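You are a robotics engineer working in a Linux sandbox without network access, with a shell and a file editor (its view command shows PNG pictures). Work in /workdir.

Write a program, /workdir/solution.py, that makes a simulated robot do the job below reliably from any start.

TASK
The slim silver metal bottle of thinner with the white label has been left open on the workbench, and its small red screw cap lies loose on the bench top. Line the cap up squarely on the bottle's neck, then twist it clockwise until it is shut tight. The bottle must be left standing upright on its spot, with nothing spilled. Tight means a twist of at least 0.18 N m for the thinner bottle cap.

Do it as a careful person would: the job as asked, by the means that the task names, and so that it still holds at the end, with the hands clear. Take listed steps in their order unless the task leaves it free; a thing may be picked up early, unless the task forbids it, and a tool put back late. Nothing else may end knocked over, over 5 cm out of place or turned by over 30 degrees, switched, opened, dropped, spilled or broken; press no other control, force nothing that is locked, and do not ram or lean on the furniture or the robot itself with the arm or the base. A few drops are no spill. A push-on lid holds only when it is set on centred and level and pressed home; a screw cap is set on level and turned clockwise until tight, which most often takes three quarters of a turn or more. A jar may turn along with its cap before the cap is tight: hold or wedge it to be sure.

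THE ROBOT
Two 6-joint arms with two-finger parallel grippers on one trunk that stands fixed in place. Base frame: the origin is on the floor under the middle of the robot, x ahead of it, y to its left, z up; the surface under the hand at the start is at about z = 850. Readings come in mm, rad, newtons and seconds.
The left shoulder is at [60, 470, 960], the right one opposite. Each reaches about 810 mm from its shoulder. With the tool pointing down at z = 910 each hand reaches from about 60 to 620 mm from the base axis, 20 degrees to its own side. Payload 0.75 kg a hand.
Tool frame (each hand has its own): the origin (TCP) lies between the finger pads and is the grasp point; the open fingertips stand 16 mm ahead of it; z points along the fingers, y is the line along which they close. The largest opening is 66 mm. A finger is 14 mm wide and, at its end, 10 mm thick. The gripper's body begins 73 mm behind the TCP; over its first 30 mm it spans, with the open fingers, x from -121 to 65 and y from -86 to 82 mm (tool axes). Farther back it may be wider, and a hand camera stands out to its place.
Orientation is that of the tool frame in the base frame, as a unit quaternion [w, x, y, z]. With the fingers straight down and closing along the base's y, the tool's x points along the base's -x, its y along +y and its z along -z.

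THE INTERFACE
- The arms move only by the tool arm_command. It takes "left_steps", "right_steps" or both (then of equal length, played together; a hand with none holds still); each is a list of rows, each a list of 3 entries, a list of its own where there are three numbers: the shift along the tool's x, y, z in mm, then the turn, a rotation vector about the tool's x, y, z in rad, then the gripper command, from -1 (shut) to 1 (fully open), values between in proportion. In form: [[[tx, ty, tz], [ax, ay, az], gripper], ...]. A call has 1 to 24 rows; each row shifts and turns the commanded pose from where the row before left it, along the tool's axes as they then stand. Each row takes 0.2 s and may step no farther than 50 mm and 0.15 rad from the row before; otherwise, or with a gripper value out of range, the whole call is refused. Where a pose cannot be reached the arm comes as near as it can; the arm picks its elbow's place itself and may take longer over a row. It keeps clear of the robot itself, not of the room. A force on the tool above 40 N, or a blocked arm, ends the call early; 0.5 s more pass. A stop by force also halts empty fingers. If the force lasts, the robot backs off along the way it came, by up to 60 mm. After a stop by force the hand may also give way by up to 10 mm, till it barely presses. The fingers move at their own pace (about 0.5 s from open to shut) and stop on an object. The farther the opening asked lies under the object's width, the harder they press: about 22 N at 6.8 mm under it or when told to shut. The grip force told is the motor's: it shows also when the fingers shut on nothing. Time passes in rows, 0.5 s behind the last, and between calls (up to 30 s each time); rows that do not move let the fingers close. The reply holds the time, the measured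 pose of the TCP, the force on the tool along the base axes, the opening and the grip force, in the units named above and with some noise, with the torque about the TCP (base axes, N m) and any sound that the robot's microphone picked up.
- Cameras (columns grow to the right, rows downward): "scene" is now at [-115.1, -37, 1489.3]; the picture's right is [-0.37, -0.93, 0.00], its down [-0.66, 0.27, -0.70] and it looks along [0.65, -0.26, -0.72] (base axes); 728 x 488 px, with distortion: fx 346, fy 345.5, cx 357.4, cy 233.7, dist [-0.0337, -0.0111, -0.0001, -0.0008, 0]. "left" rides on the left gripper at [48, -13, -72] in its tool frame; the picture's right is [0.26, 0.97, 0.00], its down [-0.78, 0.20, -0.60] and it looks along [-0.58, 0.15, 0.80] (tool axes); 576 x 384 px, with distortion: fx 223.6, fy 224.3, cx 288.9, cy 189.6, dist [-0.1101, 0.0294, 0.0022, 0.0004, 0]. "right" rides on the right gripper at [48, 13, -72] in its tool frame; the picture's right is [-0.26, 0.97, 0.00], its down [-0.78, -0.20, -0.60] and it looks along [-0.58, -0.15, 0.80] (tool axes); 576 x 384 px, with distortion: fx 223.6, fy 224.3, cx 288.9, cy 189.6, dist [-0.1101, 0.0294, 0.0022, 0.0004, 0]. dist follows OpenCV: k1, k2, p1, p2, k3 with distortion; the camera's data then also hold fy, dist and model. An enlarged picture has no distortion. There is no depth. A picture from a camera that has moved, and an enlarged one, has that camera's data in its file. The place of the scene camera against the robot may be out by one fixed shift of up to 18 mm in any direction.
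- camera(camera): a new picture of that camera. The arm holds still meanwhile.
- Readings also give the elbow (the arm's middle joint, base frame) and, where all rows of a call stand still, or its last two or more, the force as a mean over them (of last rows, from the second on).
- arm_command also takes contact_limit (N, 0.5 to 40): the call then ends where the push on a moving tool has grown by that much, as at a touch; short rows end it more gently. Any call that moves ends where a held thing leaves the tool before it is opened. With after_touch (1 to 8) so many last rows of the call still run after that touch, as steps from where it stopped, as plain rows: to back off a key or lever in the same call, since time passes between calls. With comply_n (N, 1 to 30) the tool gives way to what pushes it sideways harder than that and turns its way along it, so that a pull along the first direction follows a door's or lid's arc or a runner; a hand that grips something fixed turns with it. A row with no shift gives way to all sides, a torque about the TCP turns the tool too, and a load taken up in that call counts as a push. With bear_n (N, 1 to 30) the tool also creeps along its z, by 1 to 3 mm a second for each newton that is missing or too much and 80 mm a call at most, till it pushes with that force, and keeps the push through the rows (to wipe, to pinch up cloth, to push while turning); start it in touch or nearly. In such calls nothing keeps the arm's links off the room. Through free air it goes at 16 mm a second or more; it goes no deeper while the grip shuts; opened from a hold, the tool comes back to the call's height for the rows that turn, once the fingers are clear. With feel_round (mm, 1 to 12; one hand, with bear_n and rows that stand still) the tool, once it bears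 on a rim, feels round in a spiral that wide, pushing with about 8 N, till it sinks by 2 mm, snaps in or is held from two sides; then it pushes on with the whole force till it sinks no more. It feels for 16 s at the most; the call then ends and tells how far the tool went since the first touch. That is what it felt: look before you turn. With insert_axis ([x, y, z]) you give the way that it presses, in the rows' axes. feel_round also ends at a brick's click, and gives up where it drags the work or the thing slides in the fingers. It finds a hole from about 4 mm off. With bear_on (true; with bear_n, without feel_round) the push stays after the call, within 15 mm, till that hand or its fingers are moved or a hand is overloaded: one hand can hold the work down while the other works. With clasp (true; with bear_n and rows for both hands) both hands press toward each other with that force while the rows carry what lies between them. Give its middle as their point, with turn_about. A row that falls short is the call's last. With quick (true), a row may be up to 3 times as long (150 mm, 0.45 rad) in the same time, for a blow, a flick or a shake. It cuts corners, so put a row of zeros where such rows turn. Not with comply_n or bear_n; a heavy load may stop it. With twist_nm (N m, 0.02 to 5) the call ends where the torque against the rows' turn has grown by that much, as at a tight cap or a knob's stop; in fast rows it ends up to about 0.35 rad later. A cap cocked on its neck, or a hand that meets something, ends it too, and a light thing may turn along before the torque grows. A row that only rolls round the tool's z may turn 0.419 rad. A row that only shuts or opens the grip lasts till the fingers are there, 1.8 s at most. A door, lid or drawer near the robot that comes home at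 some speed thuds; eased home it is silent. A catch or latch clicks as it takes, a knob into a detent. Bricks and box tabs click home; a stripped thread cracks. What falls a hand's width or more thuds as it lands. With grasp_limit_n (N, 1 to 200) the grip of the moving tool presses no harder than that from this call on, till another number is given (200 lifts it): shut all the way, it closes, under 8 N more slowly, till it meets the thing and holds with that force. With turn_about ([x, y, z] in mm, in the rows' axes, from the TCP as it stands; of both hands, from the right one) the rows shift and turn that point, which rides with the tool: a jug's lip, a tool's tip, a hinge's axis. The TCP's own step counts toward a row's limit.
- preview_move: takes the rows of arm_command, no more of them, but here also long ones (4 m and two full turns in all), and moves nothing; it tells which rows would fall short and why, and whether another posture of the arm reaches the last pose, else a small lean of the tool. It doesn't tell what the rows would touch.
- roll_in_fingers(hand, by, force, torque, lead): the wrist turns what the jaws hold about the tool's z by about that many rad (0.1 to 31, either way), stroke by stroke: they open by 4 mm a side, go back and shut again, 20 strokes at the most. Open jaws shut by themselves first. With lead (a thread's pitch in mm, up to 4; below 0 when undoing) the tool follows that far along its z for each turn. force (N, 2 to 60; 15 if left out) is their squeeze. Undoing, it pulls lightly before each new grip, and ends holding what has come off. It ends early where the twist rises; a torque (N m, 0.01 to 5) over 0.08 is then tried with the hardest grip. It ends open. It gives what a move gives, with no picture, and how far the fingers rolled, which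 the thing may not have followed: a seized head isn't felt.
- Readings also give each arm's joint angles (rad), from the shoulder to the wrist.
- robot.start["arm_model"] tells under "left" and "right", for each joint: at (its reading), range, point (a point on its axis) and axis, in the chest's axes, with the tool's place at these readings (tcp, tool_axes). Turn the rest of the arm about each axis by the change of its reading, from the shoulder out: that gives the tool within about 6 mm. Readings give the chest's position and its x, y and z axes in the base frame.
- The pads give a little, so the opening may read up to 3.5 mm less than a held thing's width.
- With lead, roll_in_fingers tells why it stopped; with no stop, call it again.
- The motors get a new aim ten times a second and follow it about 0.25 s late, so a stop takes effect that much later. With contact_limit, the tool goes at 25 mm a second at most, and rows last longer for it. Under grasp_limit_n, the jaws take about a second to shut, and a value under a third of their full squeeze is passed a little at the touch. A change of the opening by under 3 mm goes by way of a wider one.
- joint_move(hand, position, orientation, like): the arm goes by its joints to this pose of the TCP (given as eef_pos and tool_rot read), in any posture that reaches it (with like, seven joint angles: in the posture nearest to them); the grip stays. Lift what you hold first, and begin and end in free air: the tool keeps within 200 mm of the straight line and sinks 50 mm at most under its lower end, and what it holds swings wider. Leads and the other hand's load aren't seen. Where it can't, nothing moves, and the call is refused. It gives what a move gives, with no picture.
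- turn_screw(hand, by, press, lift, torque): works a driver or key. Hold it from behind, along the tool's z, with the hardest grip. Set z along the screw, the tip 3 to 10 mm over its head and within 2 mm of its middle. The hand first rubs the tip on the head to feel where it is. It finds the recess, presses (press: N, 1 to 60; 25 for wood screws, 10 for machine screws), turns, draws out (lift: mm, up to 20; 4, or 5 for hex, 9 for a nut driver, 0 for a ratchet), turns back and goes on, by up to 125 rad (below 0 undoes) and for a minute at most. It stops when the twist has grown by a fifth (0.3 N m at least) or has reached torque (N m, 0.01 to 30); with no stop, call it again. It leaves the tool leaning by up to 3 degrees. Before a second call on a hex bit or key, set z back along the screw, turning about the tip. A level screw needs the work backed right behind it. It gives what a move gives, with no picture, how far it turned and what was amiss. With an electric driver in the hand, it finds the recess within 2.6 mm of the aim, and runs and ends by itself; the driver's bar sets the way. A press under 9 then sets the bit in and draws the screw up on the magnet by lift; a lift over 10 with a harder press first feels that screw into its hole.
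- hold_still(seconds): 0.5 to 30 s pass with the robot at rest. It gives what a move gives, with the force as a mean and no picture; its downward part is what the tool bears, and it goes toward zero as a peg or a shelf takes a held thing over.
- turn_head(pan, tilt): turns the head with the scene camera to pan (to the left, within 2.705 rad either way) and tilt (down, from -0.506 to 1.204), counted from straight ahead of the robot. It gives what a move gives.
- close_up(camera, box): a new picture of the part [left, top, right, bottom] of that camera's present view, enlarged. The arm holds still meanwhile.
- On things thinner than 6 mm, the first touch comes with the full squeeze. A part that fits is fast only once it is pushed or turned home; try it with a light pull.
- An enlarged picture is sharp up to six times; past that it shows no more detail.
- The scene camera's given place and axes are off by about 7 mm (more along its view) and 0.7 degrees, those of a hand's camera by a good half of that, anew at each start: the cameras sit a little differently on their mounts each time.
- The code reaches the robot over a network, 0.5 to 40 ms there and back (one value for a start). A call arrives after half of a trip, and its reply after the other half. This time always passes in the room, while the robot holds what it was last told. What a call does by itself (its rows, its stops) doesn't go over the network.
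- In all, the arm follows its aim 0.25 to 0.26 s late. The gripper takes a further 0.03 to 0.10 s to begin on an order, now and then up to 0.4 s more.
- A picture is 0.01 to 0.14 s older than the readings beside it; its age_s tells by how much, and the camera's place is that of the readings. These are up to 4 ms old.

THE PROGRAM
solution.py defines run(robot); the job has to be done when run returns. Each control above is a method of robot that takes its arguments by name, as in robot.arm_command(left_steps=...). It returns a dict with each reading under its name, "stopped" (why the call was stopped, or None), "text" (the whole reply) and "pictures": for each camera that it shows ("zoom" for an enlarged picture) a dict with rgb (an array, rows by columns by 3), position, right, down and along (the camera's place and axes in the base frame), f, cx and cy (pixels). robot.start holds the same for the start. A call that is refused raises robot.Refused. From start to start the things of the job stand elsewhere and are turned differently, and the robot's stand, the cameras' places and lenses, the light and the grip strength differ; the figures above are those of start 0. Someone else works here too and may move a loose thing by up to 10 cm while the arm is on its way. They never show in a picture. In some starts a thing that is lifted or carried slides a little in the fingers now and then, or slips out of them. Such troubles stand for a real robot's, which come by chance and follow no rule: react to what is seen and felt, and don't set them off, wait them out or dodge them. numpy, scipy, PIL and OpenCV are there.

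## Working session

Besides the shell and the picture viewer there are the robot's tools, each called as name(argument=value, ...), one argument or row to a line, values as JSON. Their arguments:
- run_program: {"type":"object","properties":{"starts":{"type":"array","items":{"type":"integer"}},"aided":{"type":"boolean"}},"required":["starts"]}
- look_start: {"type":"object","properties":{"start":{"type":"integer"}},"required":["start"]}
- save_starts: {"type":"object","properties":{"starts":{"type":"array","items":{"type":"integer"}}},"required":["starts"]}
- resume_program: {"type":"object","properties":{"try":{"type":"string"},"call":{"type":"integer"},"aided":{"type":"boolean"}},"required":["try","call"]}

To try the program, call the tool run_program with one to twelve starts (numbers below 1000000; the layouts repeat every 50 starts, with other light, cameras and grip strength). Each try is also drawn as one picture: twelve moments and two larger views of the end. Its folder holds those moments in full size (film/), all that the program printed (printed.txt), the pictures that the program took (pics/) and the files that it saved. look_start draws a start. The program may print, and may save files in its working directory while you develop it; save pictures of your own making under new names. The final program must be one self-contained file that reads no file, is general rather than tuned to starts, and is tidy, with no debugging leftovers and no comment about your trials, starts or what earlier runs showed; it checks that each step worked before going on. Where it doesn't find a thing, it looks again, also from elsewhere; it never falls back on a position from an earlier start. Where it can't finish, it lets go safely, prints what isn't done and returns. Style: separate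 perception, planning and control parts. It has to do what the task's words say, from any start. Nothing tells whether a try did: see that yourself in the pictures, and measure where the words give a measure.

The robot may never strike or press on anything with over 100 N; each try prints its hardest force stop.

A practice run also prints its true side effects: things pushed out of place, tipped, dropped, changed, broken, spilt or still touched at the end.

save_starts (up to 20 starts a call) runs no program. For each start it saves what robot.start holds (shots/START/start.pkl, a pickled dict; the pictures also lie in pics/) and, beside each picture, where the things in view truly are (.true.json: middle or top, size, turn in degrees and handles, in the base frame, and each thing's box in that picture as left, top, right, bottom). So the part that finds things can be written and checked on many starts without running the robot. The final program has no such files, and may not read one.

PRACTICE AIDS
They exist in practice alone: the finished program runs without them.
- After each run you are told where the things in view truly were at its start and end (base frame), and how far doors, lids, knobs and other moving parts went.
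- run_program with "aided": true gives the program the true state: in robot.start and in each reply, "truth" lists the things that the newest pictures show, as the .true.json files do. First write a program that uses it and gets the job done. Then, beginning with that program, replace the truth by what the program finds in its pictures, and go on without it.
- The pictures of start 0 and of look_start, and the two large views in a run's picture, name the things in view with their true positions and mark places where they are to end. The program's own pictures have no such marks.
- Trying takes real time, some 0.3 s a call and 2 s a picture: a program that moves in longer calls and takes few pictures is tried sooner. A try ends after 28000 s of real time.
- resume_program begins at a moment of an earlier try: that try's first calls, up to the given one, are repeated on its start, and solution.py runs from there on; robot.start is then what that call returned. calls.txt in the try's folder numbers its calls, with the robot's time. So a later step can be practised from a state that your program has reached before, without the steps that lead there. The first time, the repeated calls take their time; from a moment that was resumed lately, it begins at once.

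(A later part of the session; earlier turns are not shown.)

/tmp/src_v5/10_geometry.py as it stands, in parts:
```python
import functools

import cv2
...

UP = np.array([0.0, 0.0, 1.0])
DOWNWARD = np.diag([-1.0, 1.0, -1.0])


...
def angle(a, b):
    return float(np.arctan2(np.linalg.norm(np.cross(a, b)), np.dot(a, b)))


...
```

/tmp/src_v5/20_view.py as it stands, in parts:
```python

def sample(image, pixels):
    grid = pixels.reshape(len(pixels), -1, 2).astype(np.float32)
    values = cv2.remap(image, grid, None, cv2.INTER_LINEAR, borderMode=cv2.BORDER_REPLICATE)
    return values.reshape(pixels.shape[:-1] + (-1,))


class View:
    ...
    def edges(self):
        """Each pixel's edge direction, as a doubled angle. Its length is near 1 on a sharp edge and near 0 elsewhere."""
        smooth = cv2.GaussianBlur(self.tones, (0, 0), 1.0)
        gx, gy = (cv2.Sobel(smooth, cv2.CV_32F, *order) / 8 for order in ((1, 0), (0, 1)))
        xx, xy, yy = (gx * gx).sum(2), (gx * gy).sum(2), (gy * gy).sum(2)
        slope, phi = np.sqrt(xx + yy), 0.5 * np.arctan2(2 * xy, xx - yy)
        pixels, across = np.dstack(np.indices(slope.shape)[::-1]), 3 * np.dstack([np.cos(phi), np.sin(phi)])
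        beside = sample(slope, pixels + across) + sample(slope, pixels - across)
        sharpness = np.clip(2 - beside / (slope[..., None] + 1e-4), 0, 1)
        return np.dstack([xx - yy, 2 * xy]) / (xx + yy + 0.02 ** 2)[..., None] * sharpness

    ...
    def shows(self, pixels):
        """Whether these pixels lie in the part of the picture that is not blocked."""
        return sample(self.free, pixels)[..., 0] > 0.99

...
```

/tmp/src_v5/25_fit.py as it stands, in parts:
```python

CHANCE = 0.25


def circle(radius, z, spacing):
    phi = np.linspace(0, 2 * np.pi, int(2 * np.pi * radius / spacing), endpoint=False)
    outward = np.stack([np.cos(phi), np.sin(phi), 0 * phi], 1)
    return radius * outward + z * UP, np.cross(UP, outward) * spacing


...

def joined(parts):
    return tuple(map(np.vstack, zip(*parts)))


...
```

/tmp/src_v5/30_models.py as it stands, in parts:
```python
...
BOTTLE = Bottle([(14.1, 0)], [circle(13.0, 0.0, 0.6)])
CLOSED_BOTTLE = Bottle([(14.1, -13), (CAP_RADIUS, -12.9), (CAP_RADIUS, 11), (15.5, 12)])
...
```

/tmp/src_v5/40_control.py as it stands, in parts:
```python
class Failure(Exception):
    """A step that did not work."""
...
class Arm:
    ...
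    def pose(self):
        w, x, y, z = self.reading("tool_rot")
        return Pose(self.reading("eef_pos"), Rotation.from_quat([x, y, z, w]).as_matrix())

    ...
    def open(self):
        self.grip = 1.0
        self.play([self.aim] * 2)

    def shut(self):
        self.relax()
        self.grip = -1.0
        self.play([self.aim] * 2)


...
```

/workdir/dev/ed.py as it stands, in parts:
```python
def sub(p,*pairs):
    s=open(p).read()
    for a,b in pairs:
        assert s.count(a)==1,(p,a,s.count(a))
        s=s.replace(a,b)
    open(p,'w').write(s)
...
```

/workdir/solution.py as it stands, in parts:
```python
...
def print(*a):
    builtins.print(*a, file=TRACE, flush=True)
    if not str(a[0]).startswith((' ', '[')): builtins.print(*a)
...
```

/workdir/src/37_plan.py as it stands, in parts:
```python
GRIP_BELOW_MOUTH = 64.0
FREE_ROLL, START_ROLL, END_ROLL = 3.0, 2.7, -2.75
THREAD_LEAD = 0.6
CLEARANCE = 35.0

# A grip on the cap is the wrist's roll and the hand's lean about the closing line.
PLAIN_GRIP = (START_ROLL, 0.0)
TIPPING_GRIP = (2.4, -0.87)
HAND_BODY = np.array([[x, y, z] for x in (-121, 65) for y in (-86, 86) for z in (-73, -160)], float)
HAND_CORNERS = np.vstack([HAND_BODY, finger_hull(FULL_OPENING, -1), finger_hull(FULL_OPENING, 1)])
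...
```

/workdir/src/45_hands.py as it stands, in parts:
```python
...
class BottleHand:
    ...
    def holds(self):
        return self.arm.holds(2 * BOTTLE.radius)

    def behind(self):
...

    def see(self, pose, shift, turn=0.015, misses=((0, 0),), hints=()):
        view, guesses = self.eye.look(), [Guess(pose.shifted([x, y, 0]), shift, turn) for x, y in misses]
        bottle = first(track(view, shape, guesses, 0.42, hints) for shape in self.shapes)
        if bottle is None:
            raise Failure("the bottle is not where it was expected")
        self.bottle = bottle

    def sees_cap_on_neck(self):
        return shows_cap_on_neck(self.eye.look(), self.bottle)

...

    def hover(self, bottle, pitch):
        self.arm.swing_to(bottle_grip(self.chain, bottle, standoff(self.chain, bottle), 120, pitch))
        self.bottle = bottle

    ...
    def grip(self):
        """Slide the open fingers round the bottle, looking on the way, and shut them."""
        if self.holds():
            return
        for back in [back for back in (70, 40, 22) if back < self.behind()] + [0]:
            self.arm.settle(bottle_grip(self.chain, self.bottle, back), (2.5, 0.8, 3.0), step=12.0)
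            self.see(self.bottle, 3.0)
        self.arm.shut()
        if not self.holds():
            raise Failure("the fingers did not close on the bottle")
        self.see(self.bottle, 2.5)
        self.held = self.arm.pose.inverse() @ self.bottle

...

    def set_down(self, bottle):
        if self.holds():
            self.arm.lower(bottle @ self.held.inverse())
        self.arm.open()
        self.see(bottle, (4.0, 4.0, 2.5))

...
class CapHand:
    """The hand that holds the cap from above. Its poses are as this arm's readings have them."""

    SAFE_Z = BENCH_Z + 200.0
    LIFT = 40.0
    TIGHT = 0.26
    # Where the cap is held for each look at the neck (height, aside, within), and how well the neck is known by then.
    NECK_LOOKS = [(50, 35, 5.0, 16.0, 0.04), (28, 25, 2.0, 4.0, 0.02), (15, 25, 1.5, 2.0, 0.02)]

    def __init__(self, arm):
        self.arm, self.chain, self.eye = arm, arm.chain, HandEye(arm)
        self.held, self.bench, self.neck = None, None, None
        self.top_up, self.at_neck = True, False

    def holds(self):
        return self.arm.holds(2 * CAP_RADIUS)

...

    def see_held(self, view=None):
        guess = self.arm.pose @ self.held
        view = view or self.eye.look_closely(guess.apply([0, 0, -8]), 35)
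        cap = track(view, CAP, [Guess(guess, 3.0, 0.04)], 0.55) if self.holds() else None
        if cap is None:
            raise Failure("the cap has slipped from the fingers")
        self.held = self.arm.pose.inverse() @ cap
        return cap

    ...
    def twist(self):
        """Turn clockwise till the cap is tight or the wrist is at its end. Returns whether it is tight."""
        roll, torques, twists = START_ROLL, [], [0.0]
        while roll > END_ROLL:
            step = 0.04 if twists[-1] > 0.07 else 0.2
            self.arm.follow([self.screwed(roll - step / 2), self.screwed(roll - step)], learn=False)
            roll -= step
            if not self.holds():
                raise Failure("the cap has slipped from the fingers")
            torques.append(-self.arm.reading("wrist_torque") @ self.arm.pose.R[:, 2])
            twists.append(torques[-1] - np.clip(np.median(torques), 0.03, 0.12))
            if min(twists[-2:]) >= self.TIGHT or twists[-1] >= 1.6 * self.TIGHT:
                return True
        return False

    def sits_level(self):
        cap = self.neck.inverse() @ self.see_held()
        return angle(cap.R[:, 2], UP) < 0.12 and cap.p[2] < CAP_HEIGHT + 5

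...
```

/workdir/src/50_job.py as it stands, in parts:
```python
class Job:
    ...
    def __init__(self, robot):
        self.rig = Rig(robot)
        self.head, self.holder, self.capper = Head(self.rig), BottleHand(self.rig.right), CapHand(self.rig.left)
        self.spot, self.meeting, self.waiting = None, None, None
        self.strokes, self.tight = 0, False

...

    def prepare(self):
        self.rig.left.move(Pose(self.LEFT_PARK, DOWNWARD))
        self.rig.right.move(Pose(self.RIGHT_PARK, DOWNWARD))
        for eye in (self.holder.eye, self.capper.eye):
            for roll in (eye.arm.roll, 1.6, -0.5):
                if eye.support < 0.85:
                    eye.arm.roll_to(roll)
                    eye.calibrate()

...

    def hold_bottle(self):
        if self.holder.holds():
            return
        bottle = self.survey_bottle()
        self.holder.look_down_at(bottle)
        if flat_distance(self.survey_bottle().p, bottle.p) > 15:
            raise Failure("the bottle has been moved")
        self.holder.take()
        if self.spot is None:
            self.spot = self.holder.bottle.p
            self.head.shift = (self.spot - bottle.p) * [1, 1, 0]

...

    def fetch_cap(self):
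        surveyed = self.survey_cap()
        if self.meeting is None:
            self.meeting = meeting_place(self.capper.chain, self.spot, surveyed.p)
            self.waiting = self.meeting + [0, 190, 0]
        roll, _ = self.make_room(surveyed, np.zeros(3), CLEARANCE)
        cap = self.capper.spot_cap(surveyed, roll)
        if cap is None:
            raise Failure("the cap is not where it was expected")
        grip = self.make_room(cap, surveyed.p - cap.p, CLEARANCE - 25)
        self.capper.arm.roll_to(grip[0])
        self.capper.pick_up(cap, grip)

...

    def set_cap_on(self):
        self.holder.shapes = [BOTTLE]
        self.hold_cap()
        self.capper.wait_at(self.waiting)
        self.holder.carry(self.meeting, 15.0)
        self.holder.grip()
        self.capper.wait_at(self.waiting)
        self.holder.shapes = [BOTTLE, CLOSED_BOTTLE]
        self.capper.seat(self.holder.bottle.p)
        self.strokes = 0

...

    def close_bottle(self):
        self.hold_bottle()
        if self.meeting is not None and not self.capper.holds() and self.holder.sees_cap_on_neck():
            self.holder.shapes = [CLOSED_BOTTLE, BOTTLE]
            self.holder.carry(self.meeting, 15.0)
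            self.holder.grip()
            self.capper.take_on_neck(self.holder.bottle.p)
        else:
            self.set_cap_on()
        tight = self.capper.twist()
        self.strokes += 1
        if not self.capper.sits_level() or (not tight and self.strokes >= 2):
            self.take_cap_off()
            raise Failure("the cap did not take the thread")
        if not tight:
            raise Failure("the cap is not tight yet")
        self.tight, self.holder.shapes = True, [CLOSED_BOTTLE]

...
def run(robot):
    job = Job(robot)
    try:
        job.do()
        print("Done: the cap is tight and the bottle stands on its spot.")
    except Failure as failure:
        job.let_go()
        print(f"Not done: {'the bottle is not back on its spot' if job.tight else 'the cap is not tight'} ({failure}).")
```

View /workdir/runs/031_start14/film.png

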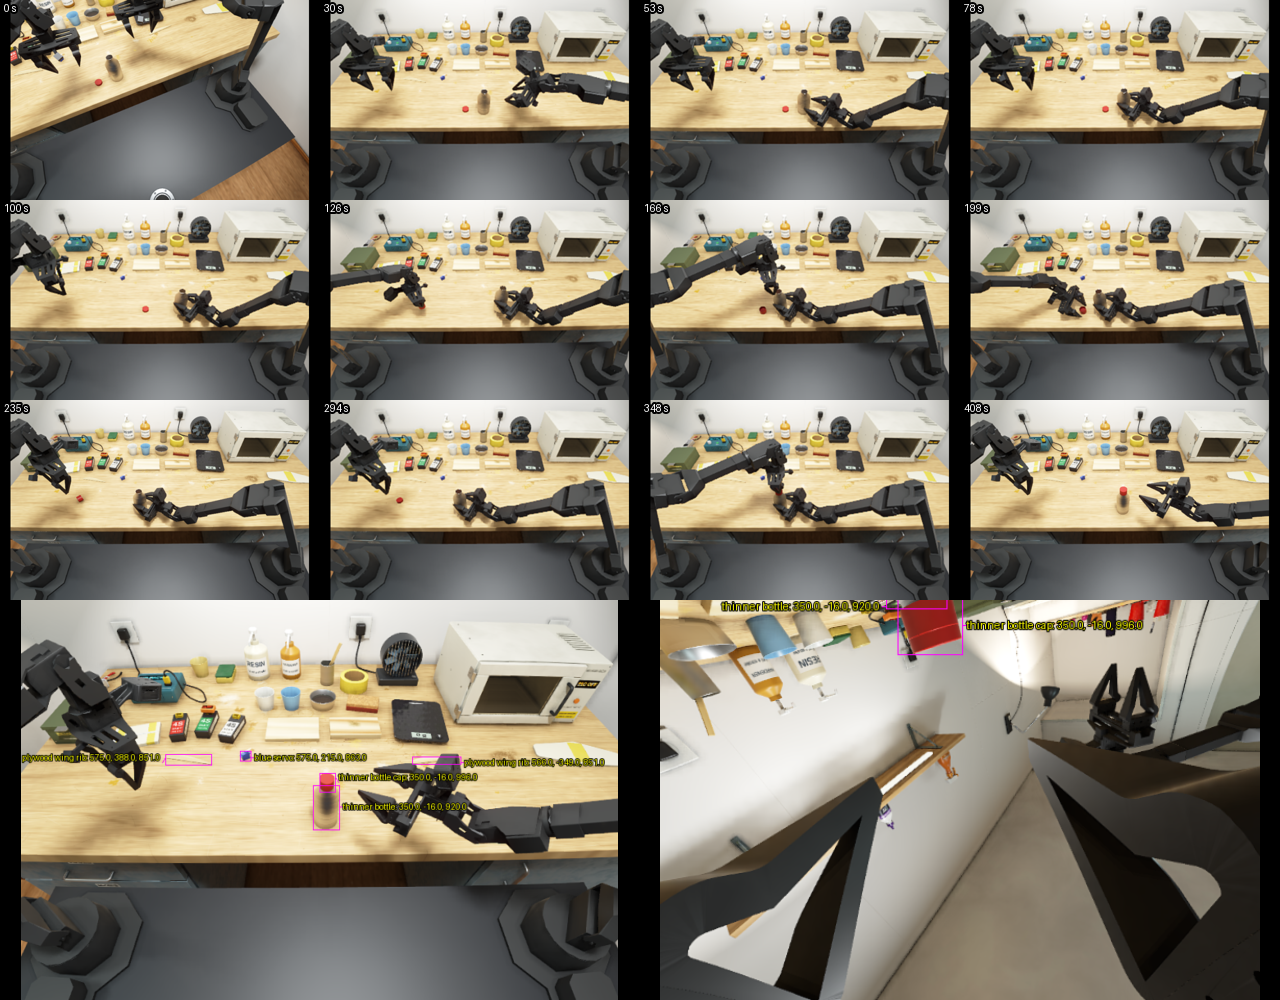

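```bash
cd /workdir; cp -r src /tmp/src_v6; python3 - <<'E'
import re
exec(open('dev/ed.py').read())
def header(title, text):
    bar='# '+'-'*118
    return f"{bar}\n# {title}: {text}\n{bar}\n"
def prepend(p,t):
    s=open(p).read().lstrip('\n'); open(p,'w').write('\n\n'+t+s)

sub('src/10_geometry.py',("import functools\n",'''"""Screw the loose red cap onto the open bottle of thinner.

The right hand holds the bottle from the side and stands it where the left hand reaches its neck. The left hand takes
the cap from above, lines it up on the neck and twists it till the wrist feels it tight. Then the bottle goes back to
its spot. The arms' readings are some millimetres off the truth, so each hand steers by what its own camera shows.

Lengths are in mm, angles in rad and torques in N m.
"""

import functools
'''),
("UP = np.array([0.0, 0.0, 1.0])\n", header('Geometry','poses and the kinematics of an arm')+"\nUP = np.array([0.0, 0.0, 1.0])\n"))
prepend('src/20_view.py',header('Perception','pictures, the fitting of outlines to them, and the things of the job')+'\n')
prepend('src/37_plan.py',header('Planning','grips, poses of the tool and places on the bench')+'\n')
prepend('src/40_control.py',header('Control','the arms, the cameras and what each hand does with them')+'\n')
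prepend('src/50_job.py',header('The job','its steps in their order, and what to do when one fails')+'\n')

for p in ('src/25_fit.py','src/30_models.py'):
    s=open(p).read(); open(p,'w').write(re.sub(r'(?<![a-z_])line\(','segment(',s))
sub('src/20_view.py',('''"""Each pixel's edge direction, as a doubled angle. Its length is near 1 on a sharp edge and near 0 elsewhere."""''',
 '''"""Each pixel's edge direction, as a doubled angle. Its length is near 1 on a sharp edge, else near 0."""'''),
 ("def sample(image, pixels):\n",'def sample(image, pixels):\n    """The image\'s values at these pixels, interpolated."""\n'))
sub('src/25_fit.py',("CHANCE = 0.25\n","# How well any outline agrees with a cluttered picture by chance.\nCHANCE = 0.25\n"),
 ("def circle(radius, z, spacing):\n",'def circle(radius, z, spacing):\n    """Points of a circle about the z axis, and the steps between them."""\n'),
 ("def segment(a, b, spacing):\n",'def segment(a, b, spacing):\n    """Points from a to b, and the steps between them."""\n'),
 ("def joined(parts):\n",'def joined(parts):\n    """Several pairs of points and steps as one pair."""\n'))
sub('src/30_models.py',("""                  segment(far + far_way, far + 28 * far_way, 0.7), segment(back + back_way, back + 22 * back_way, 0.7)]""",
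"""                  segment(far + far_way, far + 28 * far_way, 0.7),
                  segment(back + back_way, back + 22 * back_way, 0.7)]"""))
sub('src/37_plan.py',("""FREE_ROLL, START_ROLL, END_ROLL = 3.0, 2.7, -2.75
THREAD_LEAD = 0.6
CLEARANCE = 35.0
""","""CLEARANCE = 35.0

# The wrist's roll at which the cap comes free, is set on, and can be turned no farther; the cap's fall for each rad.
FREE_ROLL, START_ROLL, END_ROLL = 3.0, 2.7, -2.75
THREAD_LEAD = 0.6
"""))
sub('src/45_hands.py',("""        return self.arm.holds(2 * BOTTLE.radius)
""","""        return self.held is not None and self.arm.holds(2 * BOTTLE.radius)
"""),
("""            return
        for back in [back""","""            return
        self.held = None
        for back in [back"""),
("""        self.arm.shut()
        if not self.holds():
            raise Failure("the fingers did not close on the bottle")""","""        self.arm.shut()
        if not self.arm.holds(2 * BOTTLE.radius):
            raise Failure("the fingers did not close on the bottle")"""),
("""    def see(self, pose, shift, turn=0.015, misses=((0, 0),), hints=()):
""","""    def see(self, pose, shift, turn=0.015, misses=((0, 0),), hints=()):
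        \"\"\"Find the bottle near a pose that is good to about shift mm and turn rad.\"\"\"
"""),
("""    def hover(self, bottle, pitch):
""","""    def hover(self, bottle, pitch):
        \"\"\"Go to a place behind the bottle and above the grip on it.\"\"\"
"""),
("""    def set_down(self, bottle):
""","""    def set_down(self, bottle):
        \"\"\"Stand the bottle in this pose, let it go and see that it stands.\"\"\"
"""),
("""    TIGHT = 0.26
""","""    # The twist of a tight cap, with a margin for the friction of the wrist.
    TIGHT = 0.18 + 0.08
"""),
("""    def see_held(self, view=None):
""","""    def see_held(self, view=None):
        \"\"\"See how the cap sits in the fingers. Returns its pose.\"\"\"
"""),
("""Turn clockwise till the cap is tight or the wrist is at its end. Returns whether it is tight.""","""Turn clockwise till the cap is tight and return the twist felt, or None if the wrist gets to its end.\\"""[:-1]),
("""                return True
        return False
""","""                return twists[-1]
        return None
"""),
("""    def sits_level(self):
""","""    def sits_level(self):
        \"\"\"Whether the cap is seen square on the neck and down on it.\"\"\"
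"""))
sub('src/50_job.py',("self.strokes, self.tight = 0, False","self.strokes, self.twist = 0, None"),
("if self.meeting is not None and not self.capper.holds() and self.holder.sees_cap_on_neck():","if self.capper.bench is not None and not self.capper.holds() and self.holder.sees_cap_on_neck():"),
("        tight = self.capper.twist()\n","        twist = self.capper.twist()\n"),
("(not tight and self.strokes >= 2)","(twist is None and self.strokes >= 2)"),
("        if not tight:\n","        if twist is None:\n"),
("self.tight, self.holder.shapes = True, [CLOSED_BOTTLE]","self.twist, self.holder.shapes = twist, [CLOSED_BOTTLE]"),
("""        print("Done: the cap is tight and the bottle stands on its spot.")""","""        print(f"Done: the cap is tight at {job.twist:.2f} N m and the bottle stands on its spot.")"""),
("""        print(f"Not done: {'the bottle is not back on its spot' if job.tight else 'the cap is not tight'} ({failure}).")""",
"""        undone = "the cap is not tight" if job.twist is None else "the bottle may not be on its spot"
        print(f"Not done: {undone} ({failure}).")"""),
("    def prepare(self):\n",'    def prepare(self):\n        """Clear the head\'s view of the bench and measure where the hands\' cameras sit."""\n'),
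("    def hold_bottle(self):\n",'    def hold_bottle(self):\n        """Find the bottle and grip it. Its spot is where it is first gripped."""\n'),
("    def fetch_cap(self):\n",'    def fetch_cap(self):\n        """Find the cap on the bench and pick it up."""\n'),
("    def set_cap_on(self):\n",'    def set_cap_on(self):\n        """Bring the cap and the bottle together."""\n'),
("    def close_bottle(self):\n",'    def close_bottle(self):\n        """Set the cap on, unless it is on already, and twist it tight."""\n'),
)
E
cat src/[1-5]*.py > solution.py; python3 -m py_compile solution.py; awk 'length>120{print FILENAME": "FNR": "length}' solution.py; wc -l solution.py
python3 - <<'E'
import ast,re,collections
s=open('/workdir/solution.py').read(); t=ast.parse(s)
words=collections.Counter(n.id if isinstance(n,ast.Name) else n.attr for n in ast.walk(t) if isinstance(n,(ast.Name,ast.Attribute)) and isinstance(n.ctx,ast.Load))
for n in ast.walk(t):
    if isinstance(n,(ast.FunctionDef,ast.ClassDef)) and not words[n.name] and not n.name.startswith('__'): print('unused def',n.name)
    if isinstance(n,ast.Name) and isinstance(n.ctx,ast.Store) and not words[n.id]: print('unused name',n.id,n.lineno)
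    if isinstance(n,ast.Attribute) and isinstance(n.ctx,ast.Store) and not words[n.attr]: print('unused attr',n.attr,n.lineno)
for f in ast.walk(t):
    if isinstance(f,ast.FunctionDef):
        loads={n.id for n in ast.walk(f) if isinstance(n,ast.Name) and isinstance(n.ctx,ast.Load)}
        for a in f.args.args:
            if a.arg not in loads and a.arg!='self': print('unused arg',f.name,a.arg)
        for n in ast.walk(f):
            if isinstance(n,ast.Name) and isinstance(n.ctx,ast.Store) and n.id not in loads and n.id!='_': print('unused local',f.name,n.id)
import builtins,symtable
g=set(dir(builtins)); ns={}; exec(compile(s,'s','exec'),ns); g|=set(ns)
def walk(tb):
    for sym in tb.get_symbols():
        if sym.is_global() and sym.is_referenced() and sym.get_name() not in g: print('undefined',sym.get_name())
    for c in tb.get_children(): walk(c)
walk(symtable.symtable(s,'s','exec'))
E
grep -n 'truth\|open(\|pickle\|trial\|start [0-9]' solution.py; grep -n -A3 'def twist' solution.py; sed -n 1,30p solution.py; grep -n -B3 -A6 '^# Planning\|^# Control\|^# Perception\|^# The job' solution.py
```

```text
1514 solution.py
unused name _ 448
unused name _ 118
unused name _ 217
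unused name _ 871
unused name _ 1053
unused name _ 1418
unused name _ 567
unused name _ 567
unused name _ 567
unused name _ 1408
unused name _ 623
unused arg outline eye
unused arg marks view
unused arg marks pose
unused arg rivals view
unused arg rivals pose
undefined x
undefined y
undefined z
5:its spot. The arms' readings are some millimetres off the truth, so each hand steers by what its own camera shows.
906:    def open(self):
1083:        self.arm.open()
1088:        self.arm.open()
1134:        self.arm.open()
1199:        self.arm.open()
1214:        self.arm.open()
1258:    def twist(self):
1259-        """Turn clockwise till the cap is tight and return the twist felt, or None if the wrist gets to its end."""
1260-        roll, torques, twists = START_ROLL, [], [0.0]
1261-        while roll > END_ROLL:
"""Screw the loose red cap onto the open bottle of thinner.

The right hand holds the bottle from the side and stands it where the left hand reaches its neck. The left hand takes
the cap from above, lines it up on the neck and twists it till the wrist feels it tight. Then the bottle goes back to
its spot. The arms' readings are some millimetres off the truth, so each hand steers by what its own camera shows.

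Lengths are in mm, angles in rad and torques in N m.
"""

import functools

import cv2
import numpy as np
from scipy import ndimage, optimize
from scipy.spatial.transform import Rotation

# ----------------------------------------------------------------------------------------------------------------------
# Geometry: poses and the kinematics of an arm
# ----------------------------------------------------------------------------------------------------------------------

UP = np.array([0.0, 0.0, 1.0])
DOWNWARD = np.diag([-1.0, 1.0, -1.0])


def first(results):
    """The first result that is not None, or None."""
    return next((result for result in results if result is not None), None)


def unit(v):
144-
145-
146-# ----------------------------------------------------------------------------------------------------------------------
147:# Perception: pictures, the fitting of outlines to them, and the things of the job
148-# ----------------------------------------------------------------------------------------------------------------------
149-
150-def sample(image, pixels):
151-    """The image's values at these pixels, interpolated."""
152-    grid = pixels.reshape(len(pixels), -1, 2).astype(np.float32)
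153-    values = cv2.remap(image, grid, None, cv2.INTER_LINEAR, borderMode=cv2.BORDER_REPLICATE)
--
632-
633-
634-# ----------------------------------------------------------------------------------------------------------------------
635:# Planning: grips, poses of the tool and places on the bench
636-# ----------------------------------------------------------------------------------------------------------------------
637-
638-GRIP_BELOW_MOUTH = 64.0
639-CLEARANCE = 35.0
640-
641-# The wrist's roll at which the cap comes free, is set on, and can be turned no farther; the cap's fall for each rad.
--
772-
773-
774-# ----------------------------------------------------------------------------------------------------------------------
775:# Control: the arms, the cameras and what each hand does with them
776-# ----------------------------------------------------------------------------------------------------------------------
777-
778-class Failure(Exception):
779-    """A step that did not work."""
780-
781-
--
1290-
1291-
1292-# ----------------------------------------------------------------------------------------------------------------------
1293:# The job: its steps in their order, and what to do when one fails
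1294-# ----------------------------------------------------------------------------------------------------------------------
1295-
1296-class Job:
1297-    """The steps of the job. Each one starts from what it finds, so it can be tried again."""
1298-
1299-    LEFT_PARK = np.array([260.0, 330.0, 1120.0])
```

```bash
cd /workdir; grep -n 'optimize' solution.py; sed -i 's/^from scipy import ndimage, optimize$/from scipy import ndimage/' src/10_geometry.py; cat src/[1-5]*.py > solution.py; python3 -c "
import solution; print('ok')"; rm -rf __pycache__; md5sum solution.py; cp solution.py /tmp/final_v1.py; df -h /workdir | tail -1
```

```text
14:from scipy import ndimage, optimize
ok
9d8d572eb050024e92b0af91ba6a8775  solution.py
/dev/vda        252G  3.8G   78G   5% /
```

run_program(
  starts=[103,160,217,274,331,388,445,502],
)

```text
start 103: the program ran to its end; ended at 209 s after 172 calls; force stops 0; side effects: none; picture: runs/032_start103/film.png
truly, at the start (base frame, mm): thinner bottle middle [334.0, -126.0, 920.0], turned 17.0 degrees; thinner bottle cap middle [300.0, 70.0, 856.0], turned -90.0 degrees; blue servo middle [525.0, 215.0, 863.0], turned -55.0 degrees; plywood wing rib middle [515.0, -349.0, 851.0], turned -82.0 degrees; plywood panel middle [655.0, 80.0, 856.0], turned -90.0 degrees; bench scale tare button middle [598.0, -379.0, 869.0], slid to -0.0 (shut 0.0, open 2.0)
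truly, at the end (base frame, mm): thinner bottle middle [337.0, -124.0, 920.0], turned 18.0 degrees; thinner bottle cap middle [337.0, -124.0, 996.0], turned -2.0 degrees; plywood wing rib middle [515.0, -349.0, 851.0], turned -82.0 degrees; plywood wing rib middle [525.0, 388.0, 851.0], turned -102.0 degrees; blue servo's arm middle [531.0, 206.0, 878.0], turned to -0.0 degrees (shut -90.0, open 90.0); blue servo middle [525.0, 215.0, 863.0], turned -55.0 degrees; bench scale tare button middle [598.0, -379.0, 869.0], slid to -0.0 (shut 0.0, open 2.0); spruce block middle [655.0, -120.0, 859.0], turned -90.0 degrees
truly, parts that move: bench scale tare button slides from 0 (shut) to 2 (open) mm: -0 at the start, -0 to -0 on the way, -0 at the end; blue servo's arm turns from -90 (shut) to 90 (open) degrees: -0 at the start, -0 to -0 on the way, -0 at the end; top drawer slides from 0 (shut) to 380 (open) mm: 0 at the start, 0 to 0 on the way, 0 at the end
Done: the cap is tight at 0.27 N m and the bottle stands on its spot.

start 160: the program ran to its end; ended at 233 s after 191 calls; force stops 0; side effects: none; picture: runs/032_start160/film.png
truly, at the start (base frame, mm): thinner bottle middle [444.0, -38.0, 920.0], turned 152.0 degrees; thinner bottle cap middle [400.0, 120.0, 856.0], turned -90.0 degrees
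truly, at the end (base frame, mm): thinner bottle middle [446.0, -38.0, 920.0], turned 151.0 degrees; thinner bottle cap middle [446.0, -38.0, 996.0], turned -12.0 degrees; plywood wing rib middle [615.0, -299.0, 851.0], turned -82.0 degrees; spruce block middle [755.0, -70.0, 859.0], turned -90.0 degrees; bench scale tare button middle [698.0, -329.0, 869.0], slid to -0.0 (shut 0.0, open 2.0)
truly, parts that move: bench scale tare button slides from 0 (shut) to 2 (open) mm: -0 at the start, -0 to -0 on the way, -0 at the end; blue servo's arm turns from -90 (shut) to 90 (open) degrees: -0 at the start, -0 to -0 on the way, -0 at the end; top drawer slides from 0 (shut) to 380 (open) mm: 0 at the start, 0 to 0 on the way, 0 at the end
Setting the bottle down: it has slid in the fingers.
Done: the cap is tight at 0.32 N m and the bottle stands on its spot.

start 217: the program ran to its end; ended at 212 s after 165 calls; force stops 0; side effects: none; picture: runs/032_start217/film.png
truly, at the start (base frame, mm): thinner bottle middle [450.0, -86.0, 920.0], turned -59.0 degrees; thinner bottle cap middle [350.0, 120.0, 856.0], turned -90.0 degrees; plywood wing rib middle [566.0, -299.0, 851.0], turned -82.0 degrees; blue servo middle [575.0, 265.0, 863.0], turned -55.0 degrees
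truly, at the end (base frame, mm): thinner bottle middle [450.0, -85.0, 920.0], turned -58.0 degrees; thinner bottle cap middle [450.0, -85.0, 996.0], turned -28.0 degrees; plywood wing rib middle [566.0, -299.0, 851.0], turned -82.0 degrees; bench scale tare button middle [648.0, -329.0, 869.0], slid to -0.0 (shut 0.0, open 2.0); spruce block middle [705.0, -70.0, 859.0], turned -90.0 degrees; blue servo's arm middle [581.0, 256.0, 878.0], turned to -0.0 degrees (shut -90.0, open 90.0); blue servo middle [575.0, 265.0, 863.0], turned -55.0 degrees; bench scale middle [740.0, -285.0, 859.0], turned -97.0 degrees; plywood wing rib middle [575.0, 438.0, 851.0], turned -102.0 degrees
truly, parts that move: blue servo's arm turns from -90 (shut) to 90 (open) degrees: -0 at the start, -0 to -0 on the way, -0 at the end; bench scale tare button slides from 0 (shut) to 2 (open) mm: -0 at the start, -0 to -0 on the way, -0 at the end; top drawer slides from 0 (shut) to 380 (open) mm: 0 at the start, 0 to 0 on the way, 0 at the end
Done: the cap is tight at 0.31 N m and the bottle stands on its spot.

start 274: the program ran to its end; ended at 211 s after 169 calls; force stops 0; side effects: none; picture: runs/032_start274/film.png
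truly, at the start (base frame, mm): thinner bottle middle [483.0, -101.0, 920.0], turned 143.0 degrees; thinner bottle cap middle [350.0, 70.0, 856.0], turned -90.0 degrees; blue servo middle [575.0, 215.0, 863.0], turned -55.0 degrees; plywood wing rib middle [565.0, -349.0, 851.0], turned -82.0 degrees
truly, at the end (base frame, mm): thinner bottle middle [485.0, -103.0, 920.0], turned 143.0 degrees; thinner bottle cap middle [485.0, -103.0, 996.0], turned -6.0 degrees; spruce block middle [705.0, -120.0, 859.0], turned -90.0 degrees; plywood wing rib middle [575.0, 388.0, 851.0], turned -102.0 degrees; bench scale middle [740.0, -335.0, 859.0], turned -97.0 degrees; blue servo's arm middle [581.0, 206.0, 878.0], turned to -0.0 degrees (shut -90.0, open 90.0); blue servo middle [575.0, 215.0, 863.0], turned -55.0 degrees; plywood panel middle [705.0, 80.0, 856.0], turned -90.0 degrees
truly, parts that move: blue servo's arm turns from -90 (shut) to 90 (open) degrees: -0 at the start, -0 to -0 on the way, -0 at the end; bench scale tare button slides from 0 (shut) to 2 (open) mm: -0 at the start, -0 to -0 on the way, -0 at the end; top drawer slides from 0 (shut) to 380 (open) mm: 0 at the start, 0 to 0 on the way, 0 at the end
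Done: the cap is tight at 0.29 N m and the bottle stands on its spot.

start 331: the program ran to its end; ended at 214 s after 165 calls; force stops 0; side effects: none; picture: runs/032_start331/film.png
truly, at the start (base frame, mm): thinner bottle middle [407.0, -106.0, 920.0], turned -33.0 degrees; thinner bottle cap middle [350.0, 120.0, 856.0], turned -90.0 degrees; plywood wing rib middle [565.0, -299.0, 851.0], turned -82.0 degrees; blue servo middle [575.0, 265.0, 863.0], turned -55.0 degrees
truly, at the end (base frame, mm): thinner bottle middle [411.0, -104.0, 920.0], turned -32.0 degrees; thinner bottle cap middle [411.0, -104.0, 996.0], turned -5.0 degrees; plywood wing rib middle [565.0, -299.0, 851.0], turned -82.0 degrees; bench scale tare button middle [648.0, -329.0, 869.0], slid to -0.0 (shut 0.0, open 2.0); blue servo's arm middle [581.0, 256.0, 878.0], turned to -0.0 degrees (shut -90.0, open 90.0); blue servo middle [575.0, 265.0, 863.0], turned -55.0 degrees; plywood wing rib middle [576.0, 438.0, 851.0], turned -102.0 degrees; spruce block middle [705.0, -70.0, 859.0], turned -90.0 degrees
truly, parts that move: blue servo's arm turns from -90 (shut) to 90 (open) degrees: -0 at the start, -0 to -0 on the way, -0 at the end; bench scale tare button slides from 0 (shut) to 2 (open) mm: -0 at the start, -0 to -0 on the way, -0 at the end; top drawer slides from 0 (shut) to 380 (open) mm: 0 at the start, 0 to 0 on the way, 0 at the end
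Done: the cap is tight at 0.33 N m and the bottle stands on its spot.

start 388: the program ran to its end; ended at 229 s after 185 calls; force stops 0; side effects: none; picture: runs/032_start388/film.png
truly, at the start (base frame, mm): thinner bottle middle [453.0, -52.0, 920.0], turned 85.0 degrees; thinner bottle cap middle [350.0, 20.0, 856.0], turned -90.0 degrees; blue servo middle [575.0, 165.0, 863.0], turned -55.0 degrees
truly, at the end (base frame, mm): thinner bottle middle [452.0, -54.0, 920.0], turned 94.0 degrees; thinner bottle cap middle [452.0, -54.0, 996.0], turned 14.0 degrees; plywood wing rib middle [565.0, -399.0, 851.0], turned -82.0 degrees; spruce block middle [705.0, -170.0, 859.0], turned -90.0 degrees; blue servo's arm middle [581.0, 156.0, 878.0], turned to -0.0 degrees (shut -90.0, open 90.0); blue servo middle [575.0, 165.0, 863.0], turned -55.0 degrees; plywood panel middle [705.0, 30.0, 856.0], turned -90.0 degrees; plywood wing rib middle [575.0, 338.0, 851.0], turned -102.0 degrees; bench scale tare button middle [648.0, -429.0, 869.0], slid to -0.0 (shut 0.0, open 2.0)
truly, parts that move: blue servo's arm turns from -90 (shut) to 90 (open) degrees: -0 at the start, -0 to -0 on the way, -0 at the end; bench scale tare button slides from 0 (shut) to 2 (open) mm: -0 at the start, -0 to -0 on the way, -0 at the end; top drawer slides from 0 (shut) to 380 (open) mm: 0 at the start, 0 to 0 on the way, 0 at the end; second drawer slides from 0 (shut) to 380 (open) mm: 0 at the start, 0 to 0 on the way, 0 at the end
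Done: the cap is tight at 0.31 N m and the bottle stands on its spot.

start 445: the program ran to its end; ended at 211 s after 170 calls; force stops 0; side effects: none; picture: runs/032_start445/film.png
truly, at the start (base frame, mm): thinner bottle middle [506.0, -43.0, 920.0], turned 135.0 degrees; thinner bottle cap middle [400.0, 120.0, 856.0], turned -90.0 degrees
truly, at the end (base frame, mm): thinner bottle middle [508.0, -43.0, 920.0], turned 135.0 degrees; thinner bottle cap middle [508.0, -43.0, 996.0], turned -8.0 degrees; plywood wing rib middle [615.0, -299.0, 851.0], turned -82.0 degrees; spruce block middle [755.0, -70.0, 859.0], turned -90.0 degrees; bench scale middle [790.0, -285.0, 859.0], turned -97.0 degrees; plywood panel middle [755.0, 130.0, 856.0], turned -90.0 degrees
truly, parts that move: bench scale tare button slides from 0 (shut) to 2 (open) mm: -0 at the start, -0 to -0 on the way, -0 at the end; blue servo's arm turns from -90 (shut) to 90 (open) degrees: -0 at the start, -0 to -0 on the way, -0 at the end; top drawer slides from 0 (shut) to 380 (open) mm: 0 at the start, 0 to 0 on the way, 0 at the end
Done: the cap is tight at 0.30 N m and the bottle stands on its spot.

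start 502: the program ran to its end; ended at 212 s after 163 calls; force stops 0; side effects: none; picture: runs/032_start502/film.png
truly, at the start (base frame, mm): thinner bottle middle [439.0, -86.0, 920.0], turned -44.0 degrees; thinner bottle cap middle [350.0, 70.0, 856.0], turned -90.0 degrees; plywood wing rib middle [566.0, -349.0, 851.0], turned -82.0 degrees; blue servo middle [575.0, 215.0, 863.0], turned -55.0 degrees
truly, at the end (base frame, mm): thinner bottle middle [441.0, -85.0, 920.0], turned -45.0 degrees; thinner bottle cap middle [441.0, -85.0, 996.0], turned -7.0 degrees; plywood wing rib middle [566.0, -349.0, 851.0], turned -82.0 degrees; spruce block middle [705.0, -120.0, 859.0], turned -90.0 degrees; bench scale tare button middle [648.0, -379.0, 869.0], slid to -0.0 (shut 0.0, open 2.0); plywood wing rib middle [575.0, 388.0, 851.0], turned -102.0 degrees; blue servo's arm middle [581.0, 206.0, 878.0], turned to -0.0 degrees (shut -90.0, open 90.0); blue servo middle [575.0, 215.0, 863.0], turned -55.0 degrees
truly, parts that move: blue servo's arm turns from -90 (shut) to 90 (open) degrees: -0 at the start, -0 to -0 on the way, -0 at the end; bench scale tare button slides from 0 (shut) to 2 (open) mm: -0 at the start, -0 to -0 on the way, -0 at the end; top drawer slides from 0 (shut) to 380 (open) mm: 0 at the start, 0 to 0 on the way, 0 at the end
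Done: the cap is tight at 0.27 N m and the bottle stands on its spot.
```

```bash
cd /workdir; cat > dev/ends.py <<'E'
import sys,glob,cv2,numpy as np
ims=[]
for r in sorted(glob.glob(f'/workdir/runs/{sys.argv[1]}_start*'),key=lambda r:int(r.split('start')[1])):
    im=cv2.imread(r+'/film.png')[600:1000,20:620][90:310,130:530]; im=cv2.resize(im,None,fx=1.2,fy=1.2,interpolation=cv2.INTER_CUBIC)
    cv2.putText(im,r.split('_')[1],(4,255),0,0.6,(255,0,0),2); ims.append(im)
while len(ims)%3: ims.append(0*ims[0])
cv2.imwrite('/workdir/view/ends.jpg',np.vstack([np.hstack(ims[i:i+3]) for i in range(0,len(ims),3)]),[1,90])
E
python3 dev/ends.py 032; ls runs/032_start103 runs/032_start103/pics | head -20; du -sh runs/032_start103
```

```text
runs/032_start103:
calls.txt
film
film.png
pics
printed.txt
solution.py

runs/032_start103/pics:
000_left.json
000_left.png
000_right.json
000_right.png
000_scene.json
000_scene.png
005_right.json
005_right.png
007_left.json
007_left.png
009_scene.json
22M	runs/032_start103
```

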